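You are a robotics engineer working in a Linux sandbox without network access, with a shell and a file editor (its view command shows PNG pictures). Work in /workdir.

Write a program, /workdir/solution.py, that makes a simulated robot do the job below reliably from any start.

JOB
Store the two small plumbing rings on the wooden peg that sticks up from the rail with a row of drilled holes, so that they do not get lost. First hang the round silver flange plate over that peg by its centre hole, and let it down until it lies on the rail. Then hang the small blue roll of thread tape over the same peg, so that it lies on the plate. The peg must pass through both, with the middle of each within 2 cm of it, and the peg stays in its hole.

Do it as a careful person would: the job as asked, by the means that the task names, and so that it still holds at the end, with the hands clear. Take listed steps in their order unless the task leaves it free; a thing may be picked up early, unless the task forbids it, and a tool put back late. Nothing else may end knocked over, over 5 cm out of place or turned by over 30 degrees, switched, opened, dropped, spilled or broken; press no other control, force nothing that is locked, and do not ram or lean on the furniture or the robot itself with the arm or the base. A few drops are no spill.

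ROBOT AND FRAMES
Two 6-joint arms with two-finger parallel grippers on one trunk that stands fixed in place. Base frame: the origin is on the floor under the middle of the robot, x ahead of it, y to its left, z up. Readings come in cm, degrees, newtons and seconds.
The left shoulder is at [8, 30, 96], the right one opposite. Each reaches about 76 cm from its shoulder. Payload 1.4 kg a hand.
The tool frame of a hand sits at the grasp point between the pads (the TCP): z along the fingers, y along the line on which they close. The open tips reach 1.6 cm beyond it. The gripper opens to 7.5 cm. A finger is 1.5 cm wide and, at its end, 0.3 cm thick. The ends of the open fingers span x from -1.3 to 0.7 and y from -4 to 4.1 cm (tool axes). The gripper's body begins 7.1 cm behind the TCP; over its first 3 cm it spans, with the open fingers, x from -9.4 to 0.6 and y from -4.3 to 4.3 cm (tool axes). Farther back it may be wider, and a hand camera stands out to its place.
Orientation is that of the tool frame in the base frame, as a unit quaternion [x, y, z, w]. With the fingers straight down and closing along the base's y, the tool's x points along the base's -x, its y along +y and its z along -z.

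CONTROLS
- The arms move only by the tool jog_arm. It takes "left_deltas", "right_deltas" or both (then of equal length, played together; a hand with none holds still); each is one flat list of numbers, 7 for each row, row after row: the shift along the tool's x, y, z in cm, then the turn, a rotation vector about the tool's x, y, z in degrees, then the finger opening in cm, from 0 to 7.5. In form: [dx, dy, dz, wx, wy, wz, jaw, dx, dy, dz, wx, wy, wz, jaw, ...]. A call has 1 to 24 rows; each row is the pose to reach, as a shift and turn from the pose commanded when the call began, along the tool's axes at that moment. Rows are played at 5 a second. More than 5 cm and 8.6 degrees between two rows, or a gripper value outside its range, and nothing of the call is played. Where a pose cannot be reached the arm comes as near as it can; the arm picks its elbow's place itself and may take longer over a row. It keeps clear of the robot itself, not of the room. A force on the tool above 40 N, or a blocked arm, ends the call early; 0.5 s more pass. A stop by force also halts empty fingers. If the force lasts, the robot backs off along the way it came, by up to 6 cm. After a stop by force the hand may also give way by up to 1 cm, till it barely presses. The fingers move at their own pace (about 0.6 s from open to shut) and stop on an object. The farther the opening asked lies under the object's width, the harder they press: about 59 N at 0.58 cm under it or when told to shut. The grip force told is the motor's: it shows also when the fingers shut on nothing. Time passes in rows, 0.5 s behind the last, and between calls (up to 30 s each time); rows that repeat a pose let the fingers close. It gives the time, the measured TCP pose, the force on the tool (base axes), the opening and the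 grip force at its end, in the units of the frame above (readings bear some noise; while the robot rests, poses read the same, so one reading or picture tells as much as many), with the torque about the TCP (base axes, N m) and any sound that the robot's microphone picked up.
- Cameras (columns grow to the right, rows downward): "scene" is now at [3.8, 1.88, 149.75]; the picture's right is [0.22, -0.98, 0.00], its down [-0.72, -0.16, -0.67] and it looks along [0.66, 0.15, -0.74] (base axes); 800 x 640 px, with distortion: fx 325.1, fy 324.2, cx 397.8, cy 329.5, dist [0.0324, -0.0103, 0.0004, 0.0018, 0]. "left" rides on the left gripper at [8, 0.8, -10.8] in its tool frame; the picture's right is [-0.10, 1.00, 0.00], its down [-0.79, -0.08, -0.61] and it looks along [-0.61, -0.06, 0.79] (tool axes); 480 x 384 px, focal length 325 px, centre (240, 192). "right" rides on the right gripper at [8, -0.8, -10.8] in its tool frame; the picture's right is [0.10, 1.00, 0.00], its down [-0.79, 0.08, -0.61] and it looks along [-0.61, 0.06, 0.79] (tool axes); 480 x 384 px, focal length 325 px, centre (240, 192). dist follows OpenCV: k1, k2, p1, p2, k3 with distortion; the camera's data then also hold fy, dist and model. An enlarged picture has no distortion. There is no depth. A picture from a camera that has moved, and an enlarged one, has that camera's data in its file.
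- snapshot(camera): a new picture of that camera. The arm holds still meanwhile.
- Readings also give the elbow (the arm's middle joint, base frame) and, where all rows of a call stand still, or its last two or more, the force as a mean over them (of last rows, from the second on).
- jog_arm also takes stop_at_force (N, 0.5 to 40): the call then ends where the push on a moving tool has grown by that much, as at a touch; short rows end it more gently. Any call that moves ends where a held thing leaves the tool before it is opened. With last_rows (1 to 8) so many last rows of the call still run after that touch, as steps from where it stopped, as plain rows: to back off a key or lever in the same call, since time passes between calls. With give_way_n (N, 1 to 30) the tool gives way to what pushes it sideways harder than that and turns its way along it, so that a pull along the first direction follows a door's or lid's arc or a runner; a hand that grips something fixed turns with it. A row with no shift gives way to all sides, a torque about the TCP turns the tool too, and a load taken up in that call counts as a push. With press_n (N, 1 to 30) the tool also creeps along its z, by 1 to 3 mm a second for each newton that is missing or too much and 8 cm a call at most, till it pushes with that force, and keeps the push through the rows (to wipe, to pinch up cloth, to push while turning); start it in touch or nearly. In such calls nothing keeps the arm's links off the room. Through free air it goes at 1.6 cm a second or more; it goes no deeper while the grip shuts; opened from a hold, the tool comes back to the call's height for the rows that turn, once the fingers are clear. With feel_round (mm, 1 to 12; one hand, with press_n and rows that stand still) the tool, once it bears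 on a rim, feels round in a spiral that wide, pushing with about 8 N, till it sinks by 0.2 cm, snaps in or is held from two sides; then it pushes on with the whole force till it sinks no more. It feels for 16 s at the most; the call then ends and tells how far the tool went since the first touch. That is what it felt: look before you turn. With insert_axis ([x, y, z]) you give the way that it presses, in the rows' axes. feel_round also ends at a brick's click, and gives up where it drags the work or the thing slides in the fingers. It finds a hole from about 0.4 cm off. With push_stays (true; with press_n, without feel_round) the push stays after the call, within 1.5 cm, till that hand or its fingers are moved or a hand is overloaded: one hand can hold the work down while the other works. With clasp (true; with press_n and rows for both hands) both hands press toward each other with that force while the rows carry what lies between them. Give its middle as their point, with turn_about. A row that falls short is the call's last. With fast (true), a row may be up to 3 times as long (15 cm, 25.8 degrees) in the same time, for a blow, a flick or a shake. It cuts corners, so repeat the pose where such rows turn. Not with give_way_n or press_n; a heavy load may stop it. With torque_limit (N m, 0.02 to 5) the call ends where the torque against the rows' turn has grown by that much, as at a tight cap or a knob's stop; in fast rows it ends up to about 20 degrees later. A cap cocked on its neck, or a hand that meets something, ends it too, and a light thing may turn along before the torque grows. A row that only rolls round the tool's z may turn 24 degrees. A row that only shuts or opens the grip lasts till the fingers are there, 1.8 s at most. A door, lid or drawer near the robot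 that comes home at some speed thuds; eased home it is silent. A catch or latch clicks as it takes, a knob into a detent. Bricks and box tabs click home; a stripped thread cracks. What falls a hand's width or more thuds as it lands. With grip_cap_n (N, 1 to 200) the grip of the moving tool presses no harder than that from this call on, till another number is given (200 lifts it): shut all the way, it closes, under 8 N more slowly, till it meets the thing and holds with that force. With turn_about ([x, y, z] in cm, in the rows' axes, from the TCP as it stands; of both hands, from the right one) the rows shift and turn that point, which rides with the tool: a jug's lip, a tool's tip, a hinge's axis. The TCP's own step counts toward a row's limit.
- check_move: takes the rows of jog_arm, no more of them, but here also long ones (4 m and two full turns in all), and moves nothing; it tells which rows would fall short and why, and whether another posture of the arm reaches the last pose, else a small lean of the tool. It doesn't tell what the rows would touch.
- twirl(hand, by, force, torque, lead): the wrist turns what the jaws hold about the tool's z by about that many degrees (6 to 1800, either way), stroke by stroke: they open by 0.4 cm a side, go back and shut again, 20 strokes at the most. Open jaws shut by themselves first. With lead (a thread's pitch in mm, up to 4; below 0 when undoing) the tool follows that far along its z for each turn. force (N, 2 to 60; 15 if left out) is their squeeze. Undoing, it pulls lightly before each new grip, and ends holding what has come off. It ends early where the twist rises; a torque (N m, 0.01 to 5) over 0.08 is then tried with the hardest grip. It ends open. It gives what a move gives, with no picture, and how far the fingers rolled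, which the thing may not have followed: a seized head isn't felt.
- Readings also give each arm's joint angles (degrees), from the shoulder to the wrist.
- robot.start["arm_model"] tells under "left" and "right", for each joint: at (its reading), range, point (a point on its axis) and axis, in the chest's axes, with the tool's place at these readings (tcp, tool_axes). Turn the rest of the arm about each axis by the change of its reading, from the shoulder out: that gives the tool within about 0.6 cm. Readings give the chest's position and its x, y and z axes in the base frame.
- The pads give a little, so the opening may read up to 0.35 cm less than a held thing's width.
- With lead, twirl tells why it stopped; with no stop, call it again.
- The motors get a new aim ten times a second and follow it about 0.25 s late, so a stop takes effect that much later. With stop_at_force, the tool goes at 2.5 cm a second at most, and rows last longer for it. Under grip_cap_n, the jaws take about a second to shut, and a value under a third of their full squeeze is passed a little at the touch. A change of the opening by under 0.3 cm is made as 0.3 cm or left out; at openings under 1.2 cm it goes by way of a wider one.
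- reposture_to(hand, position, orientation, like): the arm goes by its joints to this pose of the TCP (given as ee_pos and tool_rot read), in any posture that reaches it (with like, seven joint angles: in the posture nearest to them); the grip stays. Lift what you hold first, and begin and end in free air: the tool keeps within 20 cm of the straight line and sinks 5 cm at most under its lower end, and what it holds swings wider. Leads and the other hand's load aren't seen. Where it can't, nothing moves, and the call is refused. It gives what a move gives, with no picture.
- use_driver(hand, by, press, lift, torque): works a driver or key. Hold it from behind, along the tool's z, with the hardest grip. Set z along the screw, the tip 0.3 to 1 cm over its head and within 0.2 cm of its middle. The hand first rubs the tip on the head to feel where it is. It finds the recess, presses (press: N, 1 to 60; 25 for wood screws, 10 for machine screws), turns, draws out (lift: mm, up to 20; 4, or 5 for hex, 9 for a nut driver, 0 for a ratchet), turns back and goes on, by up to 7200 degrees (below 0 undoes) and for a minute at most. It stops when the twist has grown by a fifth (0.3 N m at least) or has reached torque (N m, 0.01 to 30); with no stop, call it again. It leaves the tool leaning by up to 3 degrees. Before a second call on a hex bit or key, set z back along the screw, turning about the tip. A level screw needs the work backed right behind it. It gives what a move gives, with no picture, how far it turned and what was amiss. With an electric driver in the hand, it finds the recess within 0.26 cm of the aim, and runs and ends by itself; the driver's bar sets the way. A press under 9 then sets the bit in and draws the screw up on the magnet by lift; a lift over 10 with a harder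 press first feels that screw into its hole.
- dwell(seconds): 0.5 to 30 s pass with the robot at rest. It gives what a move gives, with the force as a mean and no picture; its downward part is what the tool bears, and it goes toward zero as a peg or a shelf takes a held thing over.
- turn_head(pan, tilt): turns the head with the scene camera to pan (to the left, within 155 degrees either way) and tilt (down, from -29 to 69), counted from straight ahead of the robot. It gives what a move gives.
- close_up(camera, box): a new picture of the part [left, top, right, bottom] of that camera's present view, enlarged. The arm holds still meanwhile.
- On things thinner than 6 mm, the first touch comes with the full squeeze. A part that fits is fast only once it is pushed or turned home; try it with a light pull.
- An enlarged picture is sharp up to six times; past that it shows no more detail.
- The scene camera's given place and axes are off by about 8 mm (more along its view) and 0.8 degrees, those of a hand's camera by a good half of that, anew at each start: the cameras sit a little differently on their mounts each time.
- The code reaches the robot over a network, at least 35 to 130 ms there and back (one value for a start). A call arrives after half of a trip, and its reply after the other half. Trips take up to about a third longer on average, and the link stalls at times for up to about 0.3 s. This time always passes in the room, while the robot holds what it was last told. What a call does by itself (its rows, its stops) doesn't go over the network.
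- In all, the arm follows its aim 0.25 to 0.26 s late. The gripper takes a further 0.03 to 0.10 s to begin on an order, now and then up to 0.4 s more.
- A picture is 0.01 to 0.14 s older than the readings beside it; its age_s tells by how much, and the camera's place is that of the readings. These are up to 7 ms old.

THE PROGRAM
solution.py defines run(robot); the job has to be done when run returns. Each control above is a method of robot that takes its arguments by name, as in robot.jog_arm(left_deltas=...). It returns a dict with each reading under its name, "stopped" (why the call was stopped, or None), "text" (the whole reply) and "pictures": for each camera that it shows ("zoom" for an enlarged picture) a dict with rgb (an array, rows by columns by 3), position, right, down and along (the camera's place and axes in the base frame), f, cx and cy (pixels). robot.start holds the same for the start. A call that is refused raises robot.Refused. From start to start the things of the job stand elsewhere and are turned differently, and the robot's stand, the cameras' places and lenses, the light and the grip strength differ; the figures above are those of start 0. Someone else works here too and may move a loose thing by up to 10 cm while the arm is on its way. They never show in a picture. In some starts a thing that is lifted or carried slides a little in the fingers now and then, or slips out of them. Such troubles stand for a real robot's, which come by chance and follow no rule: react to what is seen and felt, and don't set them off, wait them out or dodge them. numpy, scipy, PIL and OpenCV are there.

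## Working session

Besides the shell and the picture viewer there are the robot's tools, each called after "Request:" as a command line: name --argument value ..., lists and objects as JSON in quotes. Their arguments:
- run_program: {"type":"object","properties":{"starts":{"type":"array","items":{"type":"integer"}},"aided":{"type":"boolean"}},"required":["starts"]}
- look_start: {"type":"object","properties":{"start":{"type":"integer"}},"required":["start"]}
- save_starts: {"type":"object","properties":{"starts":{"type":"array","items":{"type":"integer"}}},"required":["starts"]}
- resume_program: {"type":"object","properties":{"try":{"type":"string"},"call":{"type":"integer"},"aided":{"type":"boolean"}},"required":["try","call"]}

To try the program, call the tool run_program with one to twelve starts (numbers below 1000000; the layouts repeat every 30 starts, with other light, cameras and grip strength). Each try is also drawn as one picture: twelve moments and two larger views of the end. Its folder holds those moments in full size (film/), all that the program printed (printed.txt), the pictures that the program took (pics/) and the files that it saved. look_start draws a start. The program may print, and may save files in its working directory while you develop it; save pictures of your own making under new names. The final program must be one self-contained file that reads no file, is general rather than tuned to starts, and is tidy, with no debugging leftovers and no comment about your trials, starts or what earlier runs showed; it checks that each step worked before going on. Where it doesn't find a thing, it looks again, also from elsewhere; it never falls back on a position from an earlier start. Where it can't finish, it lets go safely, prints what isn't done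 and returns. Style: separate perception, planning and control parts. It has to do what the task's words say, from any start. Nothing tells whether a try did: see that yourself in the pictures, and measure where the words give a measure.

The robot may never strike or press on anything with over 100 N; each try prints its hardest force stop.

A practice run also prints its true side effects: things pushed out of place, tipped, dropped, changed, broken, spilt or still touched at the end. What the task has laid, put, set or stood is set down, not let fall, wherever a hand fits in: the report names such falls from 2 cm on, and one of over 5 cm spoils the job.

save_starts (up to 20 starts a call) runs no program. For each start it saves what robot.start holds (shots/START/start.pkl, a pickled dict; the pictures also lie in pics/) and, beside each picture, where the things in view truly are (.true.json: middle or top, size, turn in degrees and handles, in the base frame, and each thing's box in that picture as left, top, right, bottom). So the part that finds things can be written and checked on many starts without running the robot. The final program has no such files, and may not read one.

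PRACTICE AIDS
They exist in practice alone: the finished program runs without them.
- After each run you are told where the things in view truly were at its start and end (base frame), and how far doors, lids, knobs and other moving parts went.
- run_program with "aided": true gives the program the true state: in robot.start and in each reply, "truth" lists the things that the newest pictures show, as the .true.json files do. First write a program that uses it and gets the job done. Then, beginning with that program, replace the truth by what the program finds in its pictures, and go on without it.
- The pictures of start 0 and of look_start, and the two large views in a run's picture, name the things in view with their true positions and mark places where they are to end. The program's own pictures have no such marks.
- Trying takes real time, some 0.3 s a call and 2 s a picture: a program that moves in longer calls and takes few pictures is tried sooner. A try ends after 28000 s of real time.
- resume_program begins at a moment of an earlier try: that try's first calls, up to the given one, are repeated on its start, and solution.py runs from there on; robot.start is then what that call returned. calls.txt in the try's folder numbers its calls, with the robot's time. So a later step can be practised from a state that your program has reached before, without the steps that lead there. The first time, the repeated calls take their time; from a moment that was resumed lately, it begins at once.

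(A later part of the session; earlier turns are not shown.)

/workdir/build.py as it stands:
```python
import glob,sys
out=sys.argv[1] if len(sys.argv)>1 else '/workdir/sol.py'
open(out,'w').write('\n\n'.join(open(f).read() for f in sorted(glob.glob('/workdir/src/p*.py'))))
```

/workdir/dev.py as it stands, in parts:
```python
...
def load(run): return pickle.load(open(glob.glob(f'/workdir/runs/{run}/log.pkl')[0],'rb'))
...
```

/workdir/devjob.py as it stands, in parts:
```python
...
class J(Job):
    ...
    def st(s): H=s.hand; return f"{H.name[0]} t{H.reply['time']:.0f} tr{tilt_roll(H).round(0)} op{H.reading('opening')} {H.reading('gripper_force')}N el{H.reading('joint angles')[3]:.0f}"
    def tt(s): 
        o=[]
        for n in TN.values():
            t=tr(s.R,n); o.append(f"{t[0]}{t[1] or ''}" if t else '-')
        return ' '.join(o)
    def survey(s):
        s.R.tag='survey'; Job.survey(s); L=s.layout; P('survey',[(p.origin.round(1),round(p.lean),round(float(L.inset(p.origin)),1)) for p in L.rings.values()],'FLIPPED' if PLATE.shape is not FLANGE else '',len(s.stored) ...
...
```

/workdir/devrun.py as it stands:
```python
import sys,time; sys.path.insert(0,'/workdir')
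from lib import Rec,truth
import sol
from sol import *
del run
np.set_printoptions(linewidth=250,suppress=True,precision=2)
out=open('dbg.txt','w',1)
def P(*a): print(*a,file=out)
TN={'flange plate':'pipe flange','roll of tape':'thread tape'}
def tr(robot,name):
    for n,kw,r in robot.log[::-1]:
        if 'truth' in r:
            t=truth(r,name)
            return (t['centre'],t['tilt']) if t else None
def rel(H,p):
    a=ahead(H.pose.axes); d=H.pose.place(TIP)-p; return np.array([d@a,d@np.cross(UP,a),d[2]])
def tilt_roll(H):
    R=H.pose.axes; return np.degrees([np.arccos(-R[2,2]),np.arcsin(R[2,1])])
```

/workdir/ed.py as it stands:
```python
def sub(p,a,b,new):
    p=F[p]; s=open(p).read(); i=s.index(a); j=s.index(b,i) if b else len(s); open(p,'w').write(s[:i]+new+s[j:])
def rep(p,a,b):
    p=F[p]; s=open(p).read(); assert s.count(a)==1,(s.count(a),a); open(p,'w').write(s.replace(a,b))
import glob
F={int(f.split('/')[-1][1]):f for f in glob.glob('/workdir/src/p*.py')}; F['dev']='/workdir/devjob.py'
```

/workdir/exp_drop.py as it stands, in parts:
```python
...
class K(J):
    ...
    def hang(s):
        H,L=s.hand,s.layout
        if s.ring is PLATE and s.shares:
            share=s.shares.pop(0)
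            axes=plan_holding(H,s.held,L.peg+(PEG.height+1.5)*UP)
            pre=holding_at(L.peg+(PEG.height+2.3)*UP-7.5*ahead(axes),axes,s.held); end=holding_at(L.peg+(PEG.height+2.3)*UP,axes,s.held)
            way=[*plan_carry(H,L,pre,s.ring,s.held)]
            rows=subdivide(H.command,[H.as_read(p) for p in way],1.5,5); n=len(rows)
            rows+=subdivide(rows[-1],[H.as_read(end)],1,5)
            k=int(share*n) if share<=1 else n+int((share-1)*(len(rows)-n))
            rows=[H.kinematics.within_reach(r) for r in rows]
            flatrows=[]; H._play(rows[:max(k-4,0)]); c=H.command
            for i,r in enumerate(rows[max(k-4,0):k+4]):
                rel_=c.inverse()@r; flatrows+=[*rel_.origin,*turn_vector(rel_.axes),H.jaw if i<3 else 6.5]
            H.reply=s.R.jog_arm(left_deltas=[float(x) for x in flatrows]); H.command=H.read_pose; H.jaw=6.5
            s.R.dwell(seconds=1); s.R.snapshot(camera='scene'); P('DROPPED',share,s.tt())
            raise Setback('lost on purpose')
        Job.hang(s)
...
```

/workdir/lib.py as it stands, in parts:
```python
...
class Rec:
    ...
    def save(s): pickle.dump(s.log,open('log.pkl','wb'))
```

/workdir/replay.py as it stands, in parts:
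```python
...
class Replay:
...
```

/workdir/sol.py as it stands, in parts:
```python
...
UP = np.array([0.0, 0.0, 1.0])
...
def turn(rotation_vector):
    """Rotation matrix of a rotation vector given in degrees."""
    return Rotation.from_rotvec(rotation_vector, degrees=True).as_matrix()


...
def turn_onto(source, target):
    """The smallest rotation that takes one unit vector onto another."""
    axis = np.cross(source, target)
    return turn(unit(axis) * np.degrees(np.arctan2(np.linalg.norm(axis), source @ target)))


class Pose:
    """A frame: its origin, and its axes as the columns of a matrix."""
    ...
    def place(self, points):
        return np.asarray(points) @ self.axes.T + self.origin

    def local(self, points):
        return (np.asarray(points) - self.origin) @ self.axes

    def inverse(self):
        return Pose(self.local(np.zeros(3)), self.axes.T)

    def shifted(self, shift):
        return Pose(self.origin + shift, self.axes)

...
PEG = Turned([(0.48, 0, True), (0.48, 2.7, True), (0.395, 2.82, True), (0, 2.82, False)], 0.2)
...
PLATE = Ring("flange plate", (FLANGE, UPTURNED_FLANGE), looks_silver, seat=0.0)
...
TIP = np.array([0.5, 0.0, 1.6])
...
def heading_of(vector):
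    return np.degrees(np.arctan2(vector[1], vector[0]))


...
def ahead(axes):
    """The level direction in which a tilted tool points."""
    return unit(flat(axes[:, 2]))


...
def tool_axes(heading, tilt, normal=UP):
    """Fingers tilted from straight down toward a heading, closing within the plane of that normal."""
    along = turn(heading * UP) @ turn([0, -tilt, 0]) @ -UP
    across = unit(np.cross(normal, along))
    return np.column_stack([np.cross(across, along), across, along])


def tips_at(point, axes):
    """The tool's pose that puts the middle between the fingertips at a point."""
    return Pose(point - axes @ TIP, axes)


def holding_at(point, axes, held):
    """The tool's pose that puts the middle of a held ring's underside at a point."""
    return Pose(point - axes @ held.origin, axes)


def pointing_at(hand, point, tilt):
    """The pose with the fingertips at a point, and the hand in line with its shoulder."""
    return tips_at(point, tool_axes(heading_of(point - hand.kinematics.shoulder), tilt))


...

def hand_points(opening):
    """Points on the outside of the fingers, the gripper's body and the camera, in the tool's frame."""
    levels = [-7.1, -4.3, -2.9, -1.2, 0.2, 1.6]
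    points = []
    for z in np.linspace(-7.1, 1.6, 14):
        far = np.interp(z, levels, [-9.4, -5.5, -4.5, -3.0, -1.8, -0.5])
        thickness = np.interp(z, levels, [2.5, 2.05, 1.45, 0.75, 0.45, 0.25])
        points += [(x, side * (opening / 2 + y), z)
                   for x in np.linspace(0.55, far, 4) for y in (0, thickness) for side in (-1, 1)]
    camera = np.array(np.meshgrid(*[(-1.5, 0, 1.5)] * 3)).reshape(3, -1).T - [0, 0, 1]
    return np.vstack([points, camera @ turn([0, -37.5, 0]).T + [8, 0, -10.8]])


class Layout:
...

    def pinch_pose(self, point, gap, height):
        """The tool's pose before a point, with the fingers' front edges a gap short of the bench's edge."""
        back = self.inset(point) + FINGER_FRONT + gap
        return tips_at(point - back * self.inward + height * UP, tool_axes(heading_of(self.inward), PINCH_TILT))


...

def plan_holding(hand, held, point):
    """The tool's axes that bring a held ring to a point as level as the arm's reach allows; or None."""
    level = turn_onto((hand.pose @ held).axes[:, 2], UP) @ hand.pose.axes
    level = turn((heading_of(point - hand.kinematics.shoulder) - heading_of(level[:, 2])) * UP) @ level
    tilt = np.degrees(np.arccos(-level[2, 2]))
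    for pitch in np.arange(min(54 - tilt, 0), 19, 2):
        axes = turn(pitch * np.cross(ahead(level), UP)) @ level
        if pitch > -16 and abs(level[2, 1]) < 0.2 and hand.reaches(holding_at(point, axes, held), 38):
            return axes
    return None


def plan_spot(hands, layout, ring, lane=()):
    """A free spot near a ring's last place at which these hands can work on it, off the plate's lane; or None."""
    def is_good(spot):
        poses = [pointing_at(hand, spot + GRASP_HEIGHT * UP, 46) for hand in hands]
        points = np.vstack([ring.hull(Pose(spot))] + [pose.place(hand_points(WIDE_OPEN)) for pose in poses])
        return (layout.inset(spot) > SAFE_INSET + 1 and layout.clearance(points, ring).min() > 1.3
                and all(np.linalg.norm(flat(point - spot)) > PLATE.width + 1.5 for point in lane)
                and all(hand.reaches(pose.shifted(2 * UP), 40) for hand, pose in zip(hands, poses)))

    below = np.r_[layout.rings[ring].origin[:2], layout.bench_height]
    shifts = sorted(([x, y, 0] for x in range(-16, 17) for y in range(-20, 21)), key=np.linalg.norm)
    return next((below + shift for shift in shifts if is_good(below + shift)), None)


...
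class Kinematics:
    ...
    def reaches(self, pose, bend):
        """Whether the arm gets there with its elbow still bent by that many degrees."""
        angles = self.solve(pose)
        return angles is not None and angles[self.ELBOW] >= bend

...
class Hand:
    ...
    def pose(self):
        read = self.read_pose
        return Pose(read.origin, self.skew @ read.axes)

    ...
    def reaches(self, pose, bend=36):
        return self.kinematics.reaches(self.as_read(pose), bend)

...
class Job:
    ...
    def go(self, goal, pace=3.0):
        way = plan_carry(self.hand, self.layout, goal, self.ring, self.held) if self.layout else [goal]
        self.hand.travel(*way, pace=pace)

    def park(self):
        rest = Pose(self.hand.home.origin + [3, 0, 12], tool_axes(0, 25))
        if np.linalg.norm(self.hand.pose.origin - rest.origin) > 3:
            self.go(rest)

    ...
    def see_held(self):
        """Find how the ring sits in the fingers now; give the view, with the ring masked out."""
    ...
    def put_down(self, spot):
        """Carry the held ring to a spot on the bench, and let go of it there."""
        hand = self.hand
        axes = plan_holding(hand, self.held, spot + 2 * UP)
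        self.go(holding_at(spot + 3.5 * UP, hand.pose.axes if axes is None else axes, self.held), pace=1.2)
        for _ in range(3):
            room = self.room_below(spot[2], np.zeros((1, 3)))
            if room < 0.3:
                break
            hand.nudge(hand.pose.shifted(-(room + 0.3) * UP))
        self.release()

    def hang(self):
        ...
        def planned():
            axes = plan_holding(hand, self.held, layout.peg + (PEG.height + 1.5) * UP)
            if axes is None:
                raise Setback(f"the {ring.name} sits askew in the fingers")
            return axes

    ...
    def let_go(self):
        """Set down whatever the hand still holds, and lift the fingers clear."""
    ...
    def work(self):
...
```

View /tmp/m.png

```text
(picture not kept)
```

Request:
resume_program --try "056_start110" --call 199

```text
start 110: the program ran to its end; ended at 285 s after 0 calls; force stops 0; side effects: flange is still touched; picture: runs/057_start110/film.png
truly, at the start (base frame, cm): pipe flange middle [55.0, 0.0, 90.5], turned 0.0 degrees; fitter's bench top top [93.0, 0.0, 90.0], turned 90.0 degrees; thread tape middle [55.8, 13.3, 90.7], turned -175.0 degrees; shelf pin middle [55.0, -25.0, 90.8], turned 178.0 degrees; sanding disc middle [55.5, 27.0, 90.1], turned 0.0 degrees; cabinet knob middle [57.3, -37.0, 91.7], turned 65.0 degrees; hardware tray middle [61.0, -30.0, 91.5], turned 90.0 degrees; shelf pin middle [59.3, -17.4, 90.8], turned -163.0 degrees; wood glue bottle middle [58.0, 42.0, 98.4], turned 60.0 degrees; cup hinge middle [62.4, -30.4, 91.1], turned -171.0 degrees; cup hinge middle [62.5, -22.3, 91.1], turned -177.0 degrees; shelf pin middle [63.3, -17.5, 90.8], turned -171.0 degrees;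 joining peg middle [65.0, 18.5, 93.7], turned 0.0 degrees; dowelled rail middle [65.0, 16.0, 91.7], turned 90.0 degrees; shelf pin middle [66.7, -17.4, 90.8], turned -165.0 degrees; digital level button middle [72.5, 54.8, 95.0], slid to -0.0 (shut 0.0, open 0.4)
truly, at the end (base frame, cm): fitter's bench top top [93.0, 0.0, 90.0], turned 90.0 degrees; thread tape middle [55.8, 13.3, 90.7], turned -175.0 degrees; dowelled rail middle [65.0, 16.0, 91.7], turned 90.0 degrees; sanding disc middle [55.5, 27.0, 90.1], turned 0.0 degrees; shelf pin middle [55.0, -25.0, 90.8], turned 178.0 degrees; cabinet knob middle [57.3, -37.0, 91.7], turned 65.0 degrees; hardware tray middle [61.0, -30.0, 91.5], turned 90.0 degrees; wood glue bottle middle [58.0, 42.0, 98.4], turned 60.0 degrees; shelf pin middle [59.3, -17.4, 90.8], turned -163.0 degrees; filled rail middle [82.0, 30.0, 90.9], turned 86.0 degrees; cup hinge middle [62.4, -30.4, 91.1], turned -171.0 degrees; cup hinge middle [62.5, -22.3, 91.1], turned -177.0 degrees; shelf pin middle [63.3, -17.5, 90.8], turned -171.0 degrees; hinge stile middle [79.0, -2.0, 91.6], turned 84.0 degrees; shelf pin middle [66.7, -17.4, 90.8], turned -165.0 degrees; carpenter pencil middle [92.0, 13.0, 90.4], turned 20.0 degrees
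truly, parts that move: digital level button slides from 0 (shut) to 4 (open) mm: -0 at the start, -0 to -0 on the way, -0 at the end; drill chuck turns from 0 (shut) to 360 (open) degrees: 0 at the start, 0 to 0 on the way, 0 at the end
time: 285.1
left_ee_pos: [62.58, 19.89, 95.02]
left_tool_rot: [0.063, 0.801, -0.029, 0.594]
left_wrist_force: [-21.0, 5.3, 21.7]
left_mean force: [-20.13, 5.67, 22.16]
left_ft_torque: [0.81, 4.43, -0.28]
left_opening: 4.96
left_gripper_force: 18.7
left_joint angles: [11.3, 27.7, 0.0, 107.3, -27.9, 93.8, -0.5]
left_elbow: [20.01, 27.2, 119.4]
right_ee_pos: [39.6, -29.78, 88.41]
right_tool_rot: [-0.004, 1.0, 0.003, -0.003]
right_wrist_force: [0.6, 0.4, 0.4]
right_mean force: [0.02, 0.16, 0.0]
right_ft_torque: [0.01, -0.04, 0.03]
right_opening: 7.5
right_gripper_force: 0.0
right_joint angles: [0.2, 26.8, 0.0, 93.4, 60.1, 89.6, -0.3]
right_elbow: [19.91, -29.92, 119.59]
left joints allow a turn about the tool's z of: [120.0, -110.0]
chest position: [-0.08, -0.01, 96.0]
chest axes: [[1.0, 0.0, 0.001], [0.0, 1.0, 0.0], [-0.001, 0.0, 1.0]]
head pan, tilt: [24.1, 35.4]
```

```bash
cd /workdir && cp cand_v2a.py solution.py
```

```text
(no output)
```

```bash
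cd /workdir && rm -rf src_v2a && cp -r src src_v2a && python - <<'E'
from ed import *
rep(5,'''    camera = np.array(np.meshgrid(*[(-1.5, 0, 1.5)] * 3)).reshape(3, -1).T - [0, 0, 1]
    return np.vstack([points, camera @ turn([0, -37.5, 0]).T + [8, 0, -10.8]])
''','''    return np.vstack([points, camera_points()])
''')
rep(5,'''def hand_points(opening):''','''def camera_points():
    """Points on the outside of the hand's camera, in the tool's frame."""
    box = np.array(np.meshgrid(*[(-1.5, 0, 1.5)] * 3)).reshape(3, -1).T - [0, 0, 1]
    return box @ turn([0, -37.5, 0]).T + [8, 0, -10.8]


def hand_points(opening):''')
rep(5,'''    def pinch_pose(self''','''    def headroom(self, pose):
        """How far the hand's camera, which hangs below a flat hand, stays off the bench in that pose of the tool."""
        points = pose.place(camera_points())
        return np.maximum(-self.edge.local(points)[:, 0], points[:, 2] - self.bench_height).min()

    def pinch_pose(self''')
sub(5,'def plan_holding(','def plan_spot(','''def plan_holding(hand, layout, held, foot, height):
    """The tool's axes that let a held ring down on a point from that height, as level as can be; or None."""
    point = foot + height * UP
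    level = turn_onto((hand.pose @ held).axes[:, 2], UP) @ hand.pose.axes
    level = turn((heading_of(point - hand.kinematics.shoulder) - heading_of(level[:, 2])) * UP) @ level
    wanted = min(54 - np.degrees(np.arccos(-level[2, 2])), 0)
    for pitch in sorted(range(-14, 19, 2), key=lambda pitch: abs(pitch - wanted)):
        high = holding_at(point, turn(pitch * np.cross(ahead(level), UP)) @ level, held)
        low = high.shifted((foot[2] - min(point[2], high.place(TIP)[2])) * UP)
        if abs(level[2, 1]) < 0.2 and layout.headroom(low) > 1.0 and hand.reaches(high, 38):
            return high.axes
    return None


''')
rep(7,'''        axes = plan_holding(hand, self.held, spot + 2 * UP)
        self.go(holding_at(spot + 3.5 * UP, hand.pose.axes if axes is None else axes, self.held), pace=1.2)
''','''        axes = plan_holding(hand, self.layout, self.held, spot, 2)
        axes = pointing_at(hand, spot, 46).axes if axes is None else axes
        self.go(holding_at(spot + 3.5 * UP, axes, self.held), pace=1.2)
''')
rep(7,"plan_holding(hand, self.held, layout.peg + (PEG.height + 1.5) * UP)","plan_holding(hand, layout, self.held, layout.peg, PEG.height + 1.5)")
E
python build.py; grep -n "def plan_spot" -B3 -A2 src/p5_plan.py; grep -n "def plan_holding" src/p5_plan.py; cat stub.py; python - <<'E'
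import sys; sys.path.insert(0,'/workdir')
from sol import *
for t in (36,40,43,46,48,50,54,58,62,72):
    p=tips_at(np.zeros(3),tool_axes(0,t)).place(camera_points()); print(t,'lowest %.2f'%p[:,2].min(),'front x %.1f'%p[:,0].max())
E
sed -i 's/plan_holding(H,s.held,L.peg+(PEG.height+1.5)\*UP)/plan_holding(H,L,s.held,L.peg,PEG.height+1.5)/' exp_drop.py; cp stub.py solution.py
```

```text
266-    return None
267-
268-
269:def plan_spot(hands, layout, ring, lane=()):
270-    """A free spot near a ring's last place at which these hands can work on it, off the plate's lane; or None."""
271-    def is_good(spot):
255:def plan_holding(hand, layout, held, foot, height):
import sys; sys.path.insert(0,'/workdir')
from devjob import *
def run(robot): drive(robot)
36 lowest 4.04 front x -12.5
40 lowest 3.11 front x -12.9
43 lowest 2.39 front x -13.2
46 lowest 1.67 front x -13.5
48 lowest 1.19 front x -13.6
50 lowest 0.70 front x -13.8
54 lowest -0.34 front x -13.9
58 lowest -1.52 front x -13.8
62 lowest -2.69 front x -13.7
72 lowest -5.55 front x -13.1
```

Request:
run_program --starts '[110,115]' --aided true

```text
start 110: the program ran to its end; ended at 150 s after 107 calls; force stops 0; side effects: none; picture: runs/058_start110/film.png
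truly, at the start (base frame, cm): pipe flange middle [55.0, 0.0, 90.5], turned 0.0 degrees; fitter's bench top top [93.0, 0.0, 90.0], turned 90.0 degrees; thread tape middle [55.8, 13.3, 90.7], turned -175.0 degrees; shelf pin middle [55.0, -25.0, 90.8], turned 178.0 degrees; sanding disc middle [55.5, 27.0, 90.1], turned 0.0 degrees; cabinet knob middle [57.3, -37.0, 91.7], turned 65.0 degrees; hardware tray middle [61.0, -30.0, 91.5], turned 90.0 degrees; shelf pin middle [59.3, -17.4, 90.8], turned -163.0 degrees; wood glue bottle middle [58.0, 42.0, 98.4], turned 60.0 degrees; cup hinge middle [62.4, -30.4, 91.1], turned -171.0 degrees; cup hinge middle [62.5, -22.3, 91.1], turned -177.0 degrees; shelf pin middle [63.3, -17.5, 90.8], turned -171.0 degrees; joining peg middle [65.0, 18.5, 93.7], turned 0.0 degrees; dowelled rail middle [65.0, 16.0, 91.7], turned 90.0 degrees; shelf pin middle [66.7, -17.4, 90.8], turned -165.0 degrees; digital level button middle [72.5, 54.8, 95.0], slid to -0.0 (shut 0.0, open 0.4)
truly, at the end (base frame, cm): pipe flange middle [64.8, 18.5, 93.8], turned -10.0 degrees; fitter's bench top top [93.0, 0.0, 90.0], turned 90.0 degrees; thread tape middle [65.4, 18.5, 95.0], turned -168.0 degrees; shelf pin middle [55.0, -25.0, 90.8], turned 178.0 degrees; sanding disc middle [55.5, 27.0, 90.1], turned 0.0 degrees; cabinet knob middle [57.3, -37.0, 91.7], turned 65.0 degrees; hardware tray middle [61.0, -30.0, 91.5], turned 90.0 degrees; shelf pin middle [59.3, -17.4, 90.8], turned -163.0 degrees; cup hinge middle [62.4, -30.4, 91.1], turned -171.0 degrees; cup hinge middle [62.5, -22.3, 91.1], turned -177.0 degrees; joining peg middle [65.0, 18.5, 93.7], turned 0.0 degrees; shelf pin middle [63.3, -17.5, 90.8], turned -171.0 degrees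; dowelled rail middle [65.0, 16.0, 91.7], turned 90.0 degrees; shelf pin middle [66.7, -17.4, 90.8], turned -165.0 degrees; sanding disc middle [58.0, 56.0, 90.1], turned 0.0 degrees; filled rail middle [82.0, 30.0, 90.9], turned 86.0 degrees
truly, parts that move: digital level button slides from 0 (shut) to 4 (open) mm: -0 at the start, -0 to -0 on the way, -0 at the end; hinge stile screw slides from 0 (shut) to 14 (open) mm: 0 at the start, 0 to 0 on the way, 0 at the end

start 115: the program ran to its end; ended at 176 s after 111 calls; force stops 0; side effects: none; picture: runs/058_start115/film.png
truly, at the start (base frame, cm): pipe flange middle [55.0, -5.0, 90.5], turned 0.0 degrees; fitter's bench top top [93.0, -5.0, 90.0], turned 90.0 degrees; thread tape middle [57.4, 4.0, 90.7], turned -172.0 degrees; shelf pin middle [55.0, -30.0, 90.8], turned 178.0 degrees; sanding disc middle [55.5, 22.0, 90.1], turned 0.0 degrees; shelf pin middle [59.3, -22.4, 90.8], turned -163.0 degrees; wood glue bottle middle [58.0, 37.0, 98.4], turned 60.0 degrees; hardware tray middle [61.0, -35.0, 91.5], turned 90.0 degrees; cup hinge middle [62.5, -27.3, 91.1], turned -177.0 degrees; cabinet knob middle [56.7, -46.8, 91.7], turned 70.0 degrees; cup hinge middle [62.4, -35.4, 91.1], turned -171.0 degrees; shelf pin middle [63.3, -22.5, 90.8], turned -171.0 degrees; shelf pin middle [66.7, -22.4, 90.8], turned -165.0 degrees; sanding disc middle [58.0, 51.0, 90.1], turned 0.0 degrees; joining peg middle [65.0, 13.5, 93.7], turned 0.0 degrees; dowelled rail middle [65.0, 11.0, 91.7], turned 90.0 degrees
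truly, at the end (base frame, cm): pipe flange middle [64.8, 13.7, 93.8], turned -17.0 degrees; fitter's bench top top [93.0, -5.0, 90.0], turned 90.0 degrees; thread tape middle [64.9, 13.7, 95.1], turned -160.0 degrees; shelf pin middle [55.0, -30.0, 90.8], turned 178.0 degrees; wood glue bottle middle [58.0, 37.0, 98.4], turned 60.0 degrees; sanding disc middle [55.5, 22.0, 90.1], turned 0.0 degrees; shelf pin middle [59.3, -22.4, 90.8], turned -163.0 degrees; hardware tray middle [61.0, -35.0, 91.5], turned 90.0 degrees; cup hinge middle [62.5, -27.3, 91.1], turned -177.0 degrees; cabinet knob middle [56.7, -46.8, 91.7], turned 70.0 degrees; cup hinge middle [62.4, -35.4, 91.1], turned -171.0 degrees; shelf pin middle [63.3, -22.5, 90.8], turned -171.0 degrees; shelf pin middle [66.7, -22.4, 90.8], turned -165.0 degrees; sanding disc middle [58.0, 51.0, 90.1], turned 0.0 degrees; joining peg middle [65.0, 13.5, 93.7], turned 0.0 degrees; dowelled rail middle [65.0, 11.0, 91.7], turned 90.0 degrees
truly, parts that move: hinge stile screw slides from 0 (shut) to 14 (open) mm: 0 at the start, 0 to 0 on the way, 0 at the end
```

```bash
cd /workdir && cp cand_v2a.py solution.py; for d in runs/058_*; do echo == $d; grep -v "^  pull\|^   inset" $d/dbg.txt | cut -c1-170; done
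```

```text
== runs/058_start110
survey [(array([56. , 13.5, 89.1]), 0, 8.2), (array([54.9,  0.2, 89.4]), 0, 7.2)]  0 [55.0, 0.0, 90.5] [55.8, 13.3, 90.7]
 down flan 2 [3.12 0.31 1.79] l t24 tr[44. -1.] op4.4 0.0N el38
 press [3.31 0.08 0.18] [-8.0, 5.4, 1.3]
  pinch [-3.21 -0.32  1.56] [1.8, -1.9, 1.1]
  pinch [-3.    0.18 -0.8 ] [-2.5, 2.1, 0.5]
  pinch [-2.91  0.13 -1.61] [-3.6, 2.5, -0.8]
  pinch [-2.86  0.08 -1.56] [-1.3, 0.4, -1.2]
  pinch [-2.88  0.14 -1.59] [-1.5, 1.7, -2.1]
  pinch [-1.46 -0.17 -0.77] [-5.8, 4.0, -0.4]
  pinch [-1.46 -0.13 -1.29] [-5.3, 3.3, 1.0]
pinched [-1.43 -0.01 -1.38] l t81 tr[43. -0.] op5.86 19.2N el52 [56.5, -0.3, 93.5]1 [55.8, 13.3, 90.7]
  both [-6.16  1.54  4.2 ] true [-6.3   1.6   4.17] 2 lean 2 l t85 tr[42.  2.] op5.86 18.8N el76
  both [-0.22  0.04  5.54] true [-0.3   0.1   5.57] 1 lean 0 l t89 tr[44.  0.] op5.86 19.0N el42
  both [ 0.02 -0.03  4.42] true [-0.1   0.    4.47] 0 lean 1 l t91 tr[42.  0.] op5.86 19.5N el41
  both [ 0.03 -0.06  2.55] true [-0.1   0.    2.57] 1 lean 0 l t93 tr[42. -0.] op5.86 18.6N el47
  both [ 0.34 -0.07  1.57] true [0.2  0.   1.57] 1 lean 1 l t95 tr[43. -0.] op5.86 19.1N el52
 release flan room 0.14 lag [ 0.13 -0.13 -0.15] lean 1 [65.2, 18.5, 95.4]1 [55.8, 13.3, 90.7]
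inspect 1 [64.8, 18.5, 93.9] [55.8, 13.3, 90.7]
 down roll 5 [0.12 0.01 0.45] l t118 tr[46.  0.] op6.76 0.0N el91
grasped [0.11 0.02 0.42] l t123 tr[45.  0.] op5.27 16.1N el87 [64.8, 18.5, 93.9] [55.5, 13.4, 92.1]2
  both [-7.15  1.08  3.52] true [-7.3   1.1   3.45] 1 lean 1 l t126 tr[47.  1.] op5.27 15.8N el80
  both [-0.39 -0.15  5.36] true [-0.4  -0.1   5.25] 0 lean 0 l t130 tr[47.  1.] op5.27 16.4N el34
  both [-0.1  -0.04  4.68] true [-0.2   0.    4.65] 0 lean 0 l t132 tr[47.  0.] op5.27 16.2N el36
  both [0.18 0.02 3.72] true [0.1  0.   3.65] 0 lean 0 l t135 tr[47.  0.] op5.27 16.0N el38
  both [0.12 0.03 2.35] true [0.   0.1  2.35] 1 lean 1 l t137 tr[46.  0.] op5.27 15.9N el42
  both [ 0.38 -0.01  0.92] true [0.3  0.   0.95] 0 lean 0 l t139 tr[46.  0.] op5.27 16.5N el48
 release roll room 0.05 lag [ 0.2  -0.17  0.12] lean 0 [64.8, 18.5, 93.8] [65.3, 18.5, 95.1]
inspect 2 [64.8, 18.5, 93.8] [65.4, 18.5, 95.0]5
END l t150 tr[25.  0.] op6.88 0.0N el89 [64.8, 18.5, 93.8] [65.4, 18.5, 95.0]5
== runs/058_start115
survey [(array([57.7,  4.2, 89. ]), 0, 10.1), (array([55.1, -4.8, 89.2]), 0, 7.6)]  0 [55.0, -5.0, 90.5] [57.4, 4.0, 90.7]
 down flan 4 [-0.22  0.1   1.24] l t37 tr[50. -0.] op0.04 0.3N el38
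 press [0.08 0.04 0.3 ] [2.7, -2.5, 2.2]
 down flan 3 [ 3.29 -0.05  1.58] l t62 tr[41.  0.] op4.54 0.1N el40
 press [ 3.33 -0.03  0.21] [1.5, -1.8, 4.7]
  pinch [-3.21 -0.42  1.41] [1.1, -2.7, 0.0]
  pinch [-2.98  0.08 -0.3 ] [-0.4, 0.0, 1.6]
  pinch [-2.84  0.   -1.09] [-1.3, -0.3, 2.0]
  pinch [-1.51  0.31 -1.5 ] [-6.3, 5.5, -0.1]
pinched [-1.52 -0.01 -1.63] l t108 tr[43.  0.] op5.82 16.3N el35 [56.8, -2.9, 93.6]1 [57.4, 4.0, 90.7]
  both [-5.86  1.55  4.3 ] true [-5.9   1.5   4.17] 2 lean 3 l t113 tr[46.  3.] op5.79 16.5N el79
  both [-0.1  -0.06  5.8 ] true [-0.2   0.    5.77] 1 lean 1 l t117 tr[45.  2.] op5.79 16.7N el41
  both [ 0.1  -0.12  4.11] true [-0.1   0.    4.17] 2 lean 2 l t119 tr[43.  1.] op5.79 15.9N el39
  both [0.05 0.03 1.92] true [-0.1   0.1   1.97] 2 lean 2 l t121 tr[42.  1.] op5.79 16.4N el46
  both [ 0.06 -0.01  1.75] true [-0.2   0.1   1.77] 1 lean 1 l t123 tr[44.  1.] op5.79 16.1N el53
 release flan room 0.11 lag [-0.18 -0.1  -0.3 ] lean 1 [64.8, 13.6, 95.6]1 [57.4, 4.1, 90.7]
inspect 1 [64.8, 13.7, 93.9] [57.4, 4.1, 90.7]
 down roll 5 [-0.12 -0.05  0.39] l t145 tr[48. -0.] op6.89 0.0N el78
grasped [-0.09 -0.02  0.33] l t151 tr[46. -0.] op5.3 15.8N el73 [64.8, 13.7, 93.9] [57.2, 4.1, 92.1]2
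  both [-6.81  1.71  4.55] true [-6.9   1.8   4.45] 2 lean 1 l t154 tr[49.  1.] op5.3 16.8N el79
  both [0.01 0.04 6.09] true [-0.1   0.1   6.05] 1 lean 2 l t158 tr[50.  1.] op5.3 16.9N el37
  both [-0.14  0.12  4.24] true [-0.2   0.2   4.25] 1 lean 1 l t161 tr[47.  0.] op5.3 15.5N el36
  both [0.09 0.   2.87] true [0.   0.   2.85] 1 lean 1 l t163 tr[47. -0.] op5.3 15.7N el40
  both [-0.03  0.16  0.92] true [-0.1   0.2   0.95] 0 lean 0 l t165 tr[48. -0.] op5.29 17.0N el51
 release roll room 0.04 lag [-0.12  0.08 -0.69] lean 0 [64.8, 13.7, 93.8] [64.9, 13.7, 95.1]
inspect 2 [64.8, 13.7, 93.8] [64.9, 13.7, 95.1]
END l t176 tr[25. -0.] op6.89 0.0N el88 [64.8, 13.7, 93.8] [64.9, 13.7, 95.1]
```

```bash
cd /workdir && cat > solution.py <<'E'
def run(robot):
    r=robot.start
    print(r["stopped"], {k:v for k,v in r.items() if k.startswith("left") and "joint" not in k and "elbow" not in k}, r.get("sound"))
E
```

```text
(no output)
```

Request:
resume_program --try "056_start110" --call 52

```text
start 110: the program ran to its end; ended at 63 s after 0 calls; force stops 0; side effects: flange is still touched; picture: runs/059_start110/film.png
truly, at the start (base frame, cm): pipe flange middle [55.0, 0.0, 90.5], turned 0.0 degrees; fitter's bench top top [93.0, 0.0, 90.0], turned 90.0 degrees; thread tape middle [55.8, 13.3, 90.7], turned -175.0 degrees; shelf pin middle [55.0, -25.0, 90.8], turned 178.0 degrees; sanding disc middle [55.5, 27.0, 90.1], turned 0.0 degrees; cabinet knob middle [57.3, -37.0, 91.7], turned 65.0 degrees; hardware tray middle [61.0, -30.0, 91.5], turned 90.0 degrees; shelf pin middle [59.3, -17.4, 90.8], turned -163.0 degrees; wood glue bottle middle [58.0, 42.0, 98.4], turned 60.0 degrees; cup hinge middle [62.4, -30.4, 91.1], turned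 -171.0 degrees; cup hinge middle [62.5, -22.3, 91.1], turned -177.0 degrees; shelf pin middle [63.3, -17.5, 90.8], turned -171.0 degrees; joining peg middle [65.0, 18.5, 93.7], turned 0.0 degrees; dowelled rail middle [65.0, 16.0, 91.7], turned 90.0 degrees; shelf pin middle [66.7, -17.4, 90.8], turned -165.0 degrees; digital level button middle [72.5, 54.8, 95.0], slid to -0.0 (shut 0.0, open 0.4)
truly, at the end (base frame, cm): fitter's bench top top [93.0, 0.0, 90.0], turned 90.0 degrees; thread tape middle [55.8, 13.3, 90.7], turned -175.0 degrees; shelf pin middle [55.0, -25.0, 90.8], turned 178.0 degrees; cabinet knob middle [57.3, -37.0, 91.7], turned 65.0 degrees; shelf pin middle [59.3, -17.4, 90.8], turned -163.0 degrees; hardware tray middle [61.0, -30.0, 91.5], turned 90.0 degrees; cup hinge middle [62.4, -30.4, 91.1], turned -171.0 degrees; shelf pin middle [63.3, -17.5, 90.8], turned -171.0 degrees; dowelled rail middle [65.0, 16.0, 91.7], turned 90.0 degrees; cup hinge middle [62.5, -22.3, 91.1], turned -177.0 degrees; shelf pin middle [66.7, -17.4, 90.8], turned -165.0 degrees; joining peg middle [65.0, 18.5, 93.7], turned 0.0 degrees; sanding disc middle [55.5, 27.0, 90.1], turned 0.0 degrees; hinge stile middle [79.0, -2.0, 91.6], turned 84.0 degrees; wood glue bottle middle [58.0, 42.0, 98.4], turned 60.0 degrees
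truly, parts that move: digital level button slides from 0 (shut) to 4 (open) mm: -0 at the start, -0 to -0 on the way, -0 at the end; drill chuck turns from 0 (shut) to 360 (open) degrees: 0 at the start, 0 to 0 on the way, 0 at the end
None {'left_ee_pos': [47.0, 0.79, 89.12], 'left_tool_rot': [0.0, 0.944, 0.018, 0.329], 'left_wrist_force': [-3.2, 0.2, 1.1], 'left_mean force': [-3.37, 0.99, 1.0], 'left_ft_torque': [-0.03, -0.14, 0.15], 'left_opening': 5.86, 'left_gripper_force': 18.3} None
```

Request:
resume_program --try "056_start110" --call 53

```text
start 110: the program ran to its end; ended at 69 s after 0 calls; force stops 0; side effects: flange is still touched; picture: runs/060_start110/film.png
truly, at the start (base frame, cm): pipe flange middle [55.0, 0.0, 90.5], turned 0.0 degrees; fitter's bench top top [93.0, 0.0, 90.0], turned 90.0 degrees; thread tape middle [55.8, 13.3, 90.7], turned -175.0 degrees; shelf pin middle [55.0, -25.0, 90.8], turned 178.0 degrees; sanding disc middle [55.5, 27.0, 90.1], turned 0.0 degrees; cabinet knob middle [57.3, -37.0, 91.7], turned 65.0 degrees; hardware tray middle [61.0, -30.0, 91.5], turned 90.0 degrees; shelf pin middle [59.3, -17.4, 90.8], turned -163.0 degrees; wood glue bottle middle [58.0, 42.0, 98.4], turned 60.0 degrees; cup hinge middle [62.4, -30.4, 91.1], turned -171.0 degrees; cup hinge middle [62.5, -22.3, 91.1], turned -177.0 degrees; shelf pin middle [63.3, -17.5, 90.8], turned -171.0 degrees; joining peg middle [65.0, 18.5, 93.7], turned 0.0 degrees; dowelled rail middle [65.0, 16.0, 91.7], turned 90.0 degrees; shelf pin middle [66.7, -17.4, 90.8], turned -165.0 degrees; digital level button middle [72.5, 54.8, 95.0], slid to -0.0 (shut 0.0, open 0.4)
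truly, at the end (base frame, cm): pipe flange middle [56.6, 0.0, 93.5], turned 1.0 degrees; fitter's bench top top [93.0, 0.0, 90.0], turned 90.0 degrees; thread tape middle [55.8, 13.3, 90.7], turned -175.0 degrees; shelf pin middle [55.0, -25.0, 90.8], turned 178.0 degrees; shelf pin middle [59.3, -17.4, 90.8], turned -163.0 degrees; dowelled rail middle [65.0, 16.0, 91.7], turned 90.0 degrees; cabinet knob middle [57.3, -37.0, 91.7], turned 65.0 degrees; shelf pin middle [63.3, -17.5, 90.8], turned -171.0 degrees; shelf pin middle [66.7, -17.4, 90.8], turned -165.0 degrees; joining peg middle [65.0, 18.5, 93.7], turned 0.0 degrees; hardware tray middle [61.0, -30.0, 91.5], turned 90.0 degrees; cup hinge middle [62.4, -30.4, 91.1], turned -171.0 degrees; cup hinge middle [62.5, -22.3, 91.1], turned -177.0 degrees; hinge stile middle [79.0, -2.0, 91.6], turned 84.0 degrees; hinge stile screw middle [78.8, -4.1, 94.5], slid to 0.0 (shut 0.0, open 1.4); hinge stile screw middle [79.2, 0.1, 94.5], slid to 0.0 (shut 0.0, open 1.4)
truly, parts that move: digital level button slides from 0 (shut) to 4 (open) mm: -0 at the start, -0 to -0 on the way, -0 at the end; hinge stile screw slides from 0 (shut) to 14 (open) mm: 0 at the start, 0 to 0 on the way, 0 at the end
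None {'left_ee_pos': [55.12, 0.82, 92.14], 'left_tool_rot': [-0.002, 0.943, 0.013, 0.334], 'left_wrist_force': [-9.9, 6.2, -2.7], 'left_ft_torque': [0.02, -0.04, 0.03], 'left_opening': 5.86, 'left_gripper_force': 17.8} None
```

Request:
resume_program --try "056_start110" --call 143

```text
start 110: the program ran to its end; ended at 199 s after 0 calls; force stops 0; side effects: flange tipped; flange on the floor; flange was dropped, not set down; picture: runs/061_start110/film.png
truly, at the start (base frame, cm): pipe flange middle [55.0, 0.0, 90.5], turned 0.0 degrees; fitter's bench top top [93.0, 0.0, 90.0], turned 90.0 degrees; thread tape middle [55.8, 13.3, 90.7], turned -175.0 degrees; shelf pin middle [55.0, -25.0, 90.8], turned 178.0 degrees; sanding disc middle [55.5, 27.0, 90.1], turned 0.0 degrees; cabinet knob middle [57.3, -37.0, 91.7], turned 65.0 degrees; hardware tray middle [61.0, -30.0, 91.5], turned 90.0 degrees; shelf pin middle [59.3, -17.4, 90.8], turned -163.0 degrees; wood glue bottle middle [58.0, 42.0, 98.4], turned 60.0 degrees; cup hinge middle [62.4, -30.4, 91.1], turned -171.0 degrees; cup hinge middle [62.5, -22.3, 91.1], turned -177.0 degrees; shelf pin middle [63.3, -17.5, 90.8], turned -171.0 degrees; joining peg middle [65.0, 18.5, 93.7], turned 0.0 degrees; dowelled rail middle [65.0, 16.0, 91.7], turned 90.0 degrees; shelf pin middle [66.7, -17.4, 90.8], turned -165.0 degrees; digital level button middle [72.5, 54.8, 95.0], slid to -0.0 (shut 0.0, open 0.4)
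truly, at the end (base frame, cm): pipe flange middle [38.6, -2.1, 0.5], turned -147.0 degrees; fitter's bench top top [93.0, 0.0, 90.0], turned 90.0 degrees; thread tape middle [55.8, 13.3, 90.7], turned -175.0 degrees; shelf pin middle [55.0, -25.0, 90.8], turned 178.0 degrees; cabinet knob middle [57.3, -37.0, 91.7], turned 65.0 degrees; hardware tray middle [61.0, -30.0, 91.5], turned 90.0 degrees; shelf pin middle [59.3, -17.4, 90.8], turned -163.0 degrees; cup hinge middle [62.4, -30.4, 91.1], turned -171.0 degrees; cup hinge middle [62.5, -22.3, 91.1], turned -177.0 degrees; shelf pin middle [63.3, -17.5, 90.8], turned -171.0 degrees; dowelled rail middle [65.0, 16.0, 91.7], turned 90.0 degrees; shelf pin middle [66.7, -17.4, 90.8], turned -165.0 degrees; joining peg middle [65.0, 18.5, 93.7], turned 0.0 degrees; sanding disc middle [55.5, 27.0, 90.1], turned 0.0 degrees; hinge stile middle [79.0, -2.0, 91.6], turned 84.0 degrees; hinge stile screw middle [78.8, -4.1, 94.5], slid to 0.0 (shut 0.0, open 1.4)
truly, parts that move: digital level button slides from 0 (shut) to 4 (open) mm: -0 at the start, -0 to -0 on the way, -0 at the end; hinge stile screw slides from 0 (shut) to 14 (open) mm: 0 at the start, 0 to 0 on the way, 0 at the end
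None {'left_ee_pos': [44.89, 0.87, 88.47], 'left_tool_rot': [-0.012, 0.941, 0.009, 0.337], 'left_wrist_force': [-3.3, 2.3, -0.9], 'left_mean force': [-3.14, 2.71, -0.42], 'left_ft_torque': [-0.04, -0.04, 0.03], 'left_opening': 4.5, 'left_gripper_force': 0.0} None
```

Request:
resume_program --try "056_start110" --call 201

```text
start 110: the program ran to its end; ended at 287 s after 0 calls; force stops 1, the hardest at 51 N; side effects: flange tipped; picture: runs/062_start110/film.png
truly, at the start (base frame, cm): pipe flange middle [55.0, 0.0, 90.5], turned 0.0 degrees; fitter's bench top top [93.0, 0.0, 90.0], turned 90.0 degrees; thread tape middle [55.8, 13.3, 90.7], turned -175.0 degrees; shelf pin middle [55.0, -25.0, 90.8], turned 178.0 degrees; sanding disc middle [55.5, 27.0, 90.1], turned 0.0 degrees; cabinet knob middle [57.3, -37.0, 91.7], turned 65.0 degrees; hardware tray middle [61.0, -30.0, 91.5], turned 90.0 degrees; shelf pin middle [59.3, -17.4, 90.8], turned -163.0 degrees; wood glue bottle middle [58.0, 42.0, 98.4], turned 60.0 degrees; cup hinge middle [62.4, -30.4, 91.1], turned -171.0 degrees; cup hinge middle [62.5, -22.3, 91.1], turned -177.0 degrees; shelf pin middle [63.3, -17.5, 90.8], turned -171.0 degrees; joining peg middle [65.0, 18.5, 93.7], turned 0.0 degrees; dowelled rail middle [65.0, 16.0, 91.7], turned 90.0 degrees; shelf pin middle [66.7, -17.4, 90.8], turned -165.0 degrees; digital level button middle [72.5, 54.8, 95.0], slid to -0.0 (shut 0.0, open 0.4)
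truly, at the end (base frame, cm): pipe flange middle [64.9, 19.4, 96.8], turned -85.0 degrees; fitter's bench top top [93.0, 0.0, 90.0], turned 90.0 degrees; thread tape middle [55.8, 13.3, 90.7], turned -175.0 degrees; joining peg middle [65.1, 18.4, 93.7], turned 0.0 degrees; dowelled rail middle [65.0, 16.0, 91.7], turned 90.0 degrees; sanding disc middle [55.5, 27.0, 90.1], turned 0.0 degrees; shelf pin middle [55.0, -25.0, 90.8], turned 178.0 degrees; cabinet knob middle [57.3, -37.0, 91.7], turned 65.0 degrees; hardware tray middle [61.0, -30.0, 91.5], turned 90.0 degrees; wood glue bottle middle [58.0, 42.0, 98.4], turned 60.0 degrees; shelf pin middle [59.3, -17.4, 90.8], turned -163.0 degrees; filled rail middle [82.0, 30.0, 90.9], turned 86.0 degrees; cup hinge middle [62.4, -30.4, 91.1], turned -171.0 degrees; cup hinge middle [62.5, -22.3, 91.1], turned -177.0 degrees; shelf pin middle [63.3, -17.5, 90.8], turned -171.0 degrees; hinge stile middle [79.0, -2.0, 91.6], turned 84.0 degrees
truly, parts that move: digital level button slides from 0 (shut) to 4 (open) mm: -0 at the start, -0 to -0 on the way, -0 at the end
stopped in row 3 (left hand): the force on the tool passed its limit at 51 N (the readings are from after the stop); the commanded pose is now the measured one {'left_ee_pos': [62.22, 20.22, 94.75], 'left_tool_rot': [0.064, 0.809, -0.019, 0.585], 'left_wrist_force': [-2.2, 0.3, 2.5], 'left_ft_torque': [0.1, 0.11, -0.03], 'left_opening': 4.28, 'left_gripper_force': 0.2} None
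```

```bash
cd /workdir && cp cand_v2a.py solution.py
```

```text
(no output)
```

```bash
cd /workdir && python - <<'E'
from ed import *
rep(5,"layout.headroom(low) > 1.0","layout.headroom(low) > 1.5")
E
python build.py; sed -n '190,197p' runs/056_start110/calls.txt | tr '\n' ';'
cat > exp_swung.py <<'E'
from devjob import *
import pickle
def run(robot):
    log=pickle.load(open('/workdir/runs/058_start110/log.pkl','rb'))
    robot=Rec(robot); robot.start=log[0][2]
    now=robot.dwell(seconds=0.5)
    try:
        j=J(robot); H=j.left
        for h in (j.left,j.right): h.reply=now; h.command=h.read_pose
        H.jaw=4.5
        P('state',j.st())
        # the layout and the camera's mount from this start's first pictures
        from replay import Replay,Done
        k=J(Rec(Replay('058_start110',9)))
        try: k.survey()
        except Done: pass
        j.layout=k.layout; H.mount=k.left.mount; H.skew=k.left.skew; H.calibrated=True
        j.ring=PLATE; a=ahead(H.pose.axes)
        j.held=H.pose.inverse()@Pose(H.pose.place(TIP)+1.45*a+2.0*UP)
        try:
            j.see_held(); P('lean',(H.pose@j.held).lean); j.hang(); P('hung')
        except Setback as e:
            P('SETBACK',e,j.st()); j.let_go()
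        for _ in range(6):
            try: j.work(); break
            except Setback as e:
                P('SETBACK',e,j.st(),j.tt()); j.let_go()
        j.park(); P('END',j.st(),j.tt())
    finally: robot.save()
E
cat > solution.py <<'E'
import sys; sys.path.insert(0,'/workdir')
from exp_swung import run
E
```

```text
190 264.5 s snapshot;191 266.1 s jog_arm;192 267.6 s jog_arm;193 271.2 s jog_arm;194 271.2 s snapshot;195 278.7 s jog_arm;196 278.8 s snapshot;197 282.7 s jog_arm;
```

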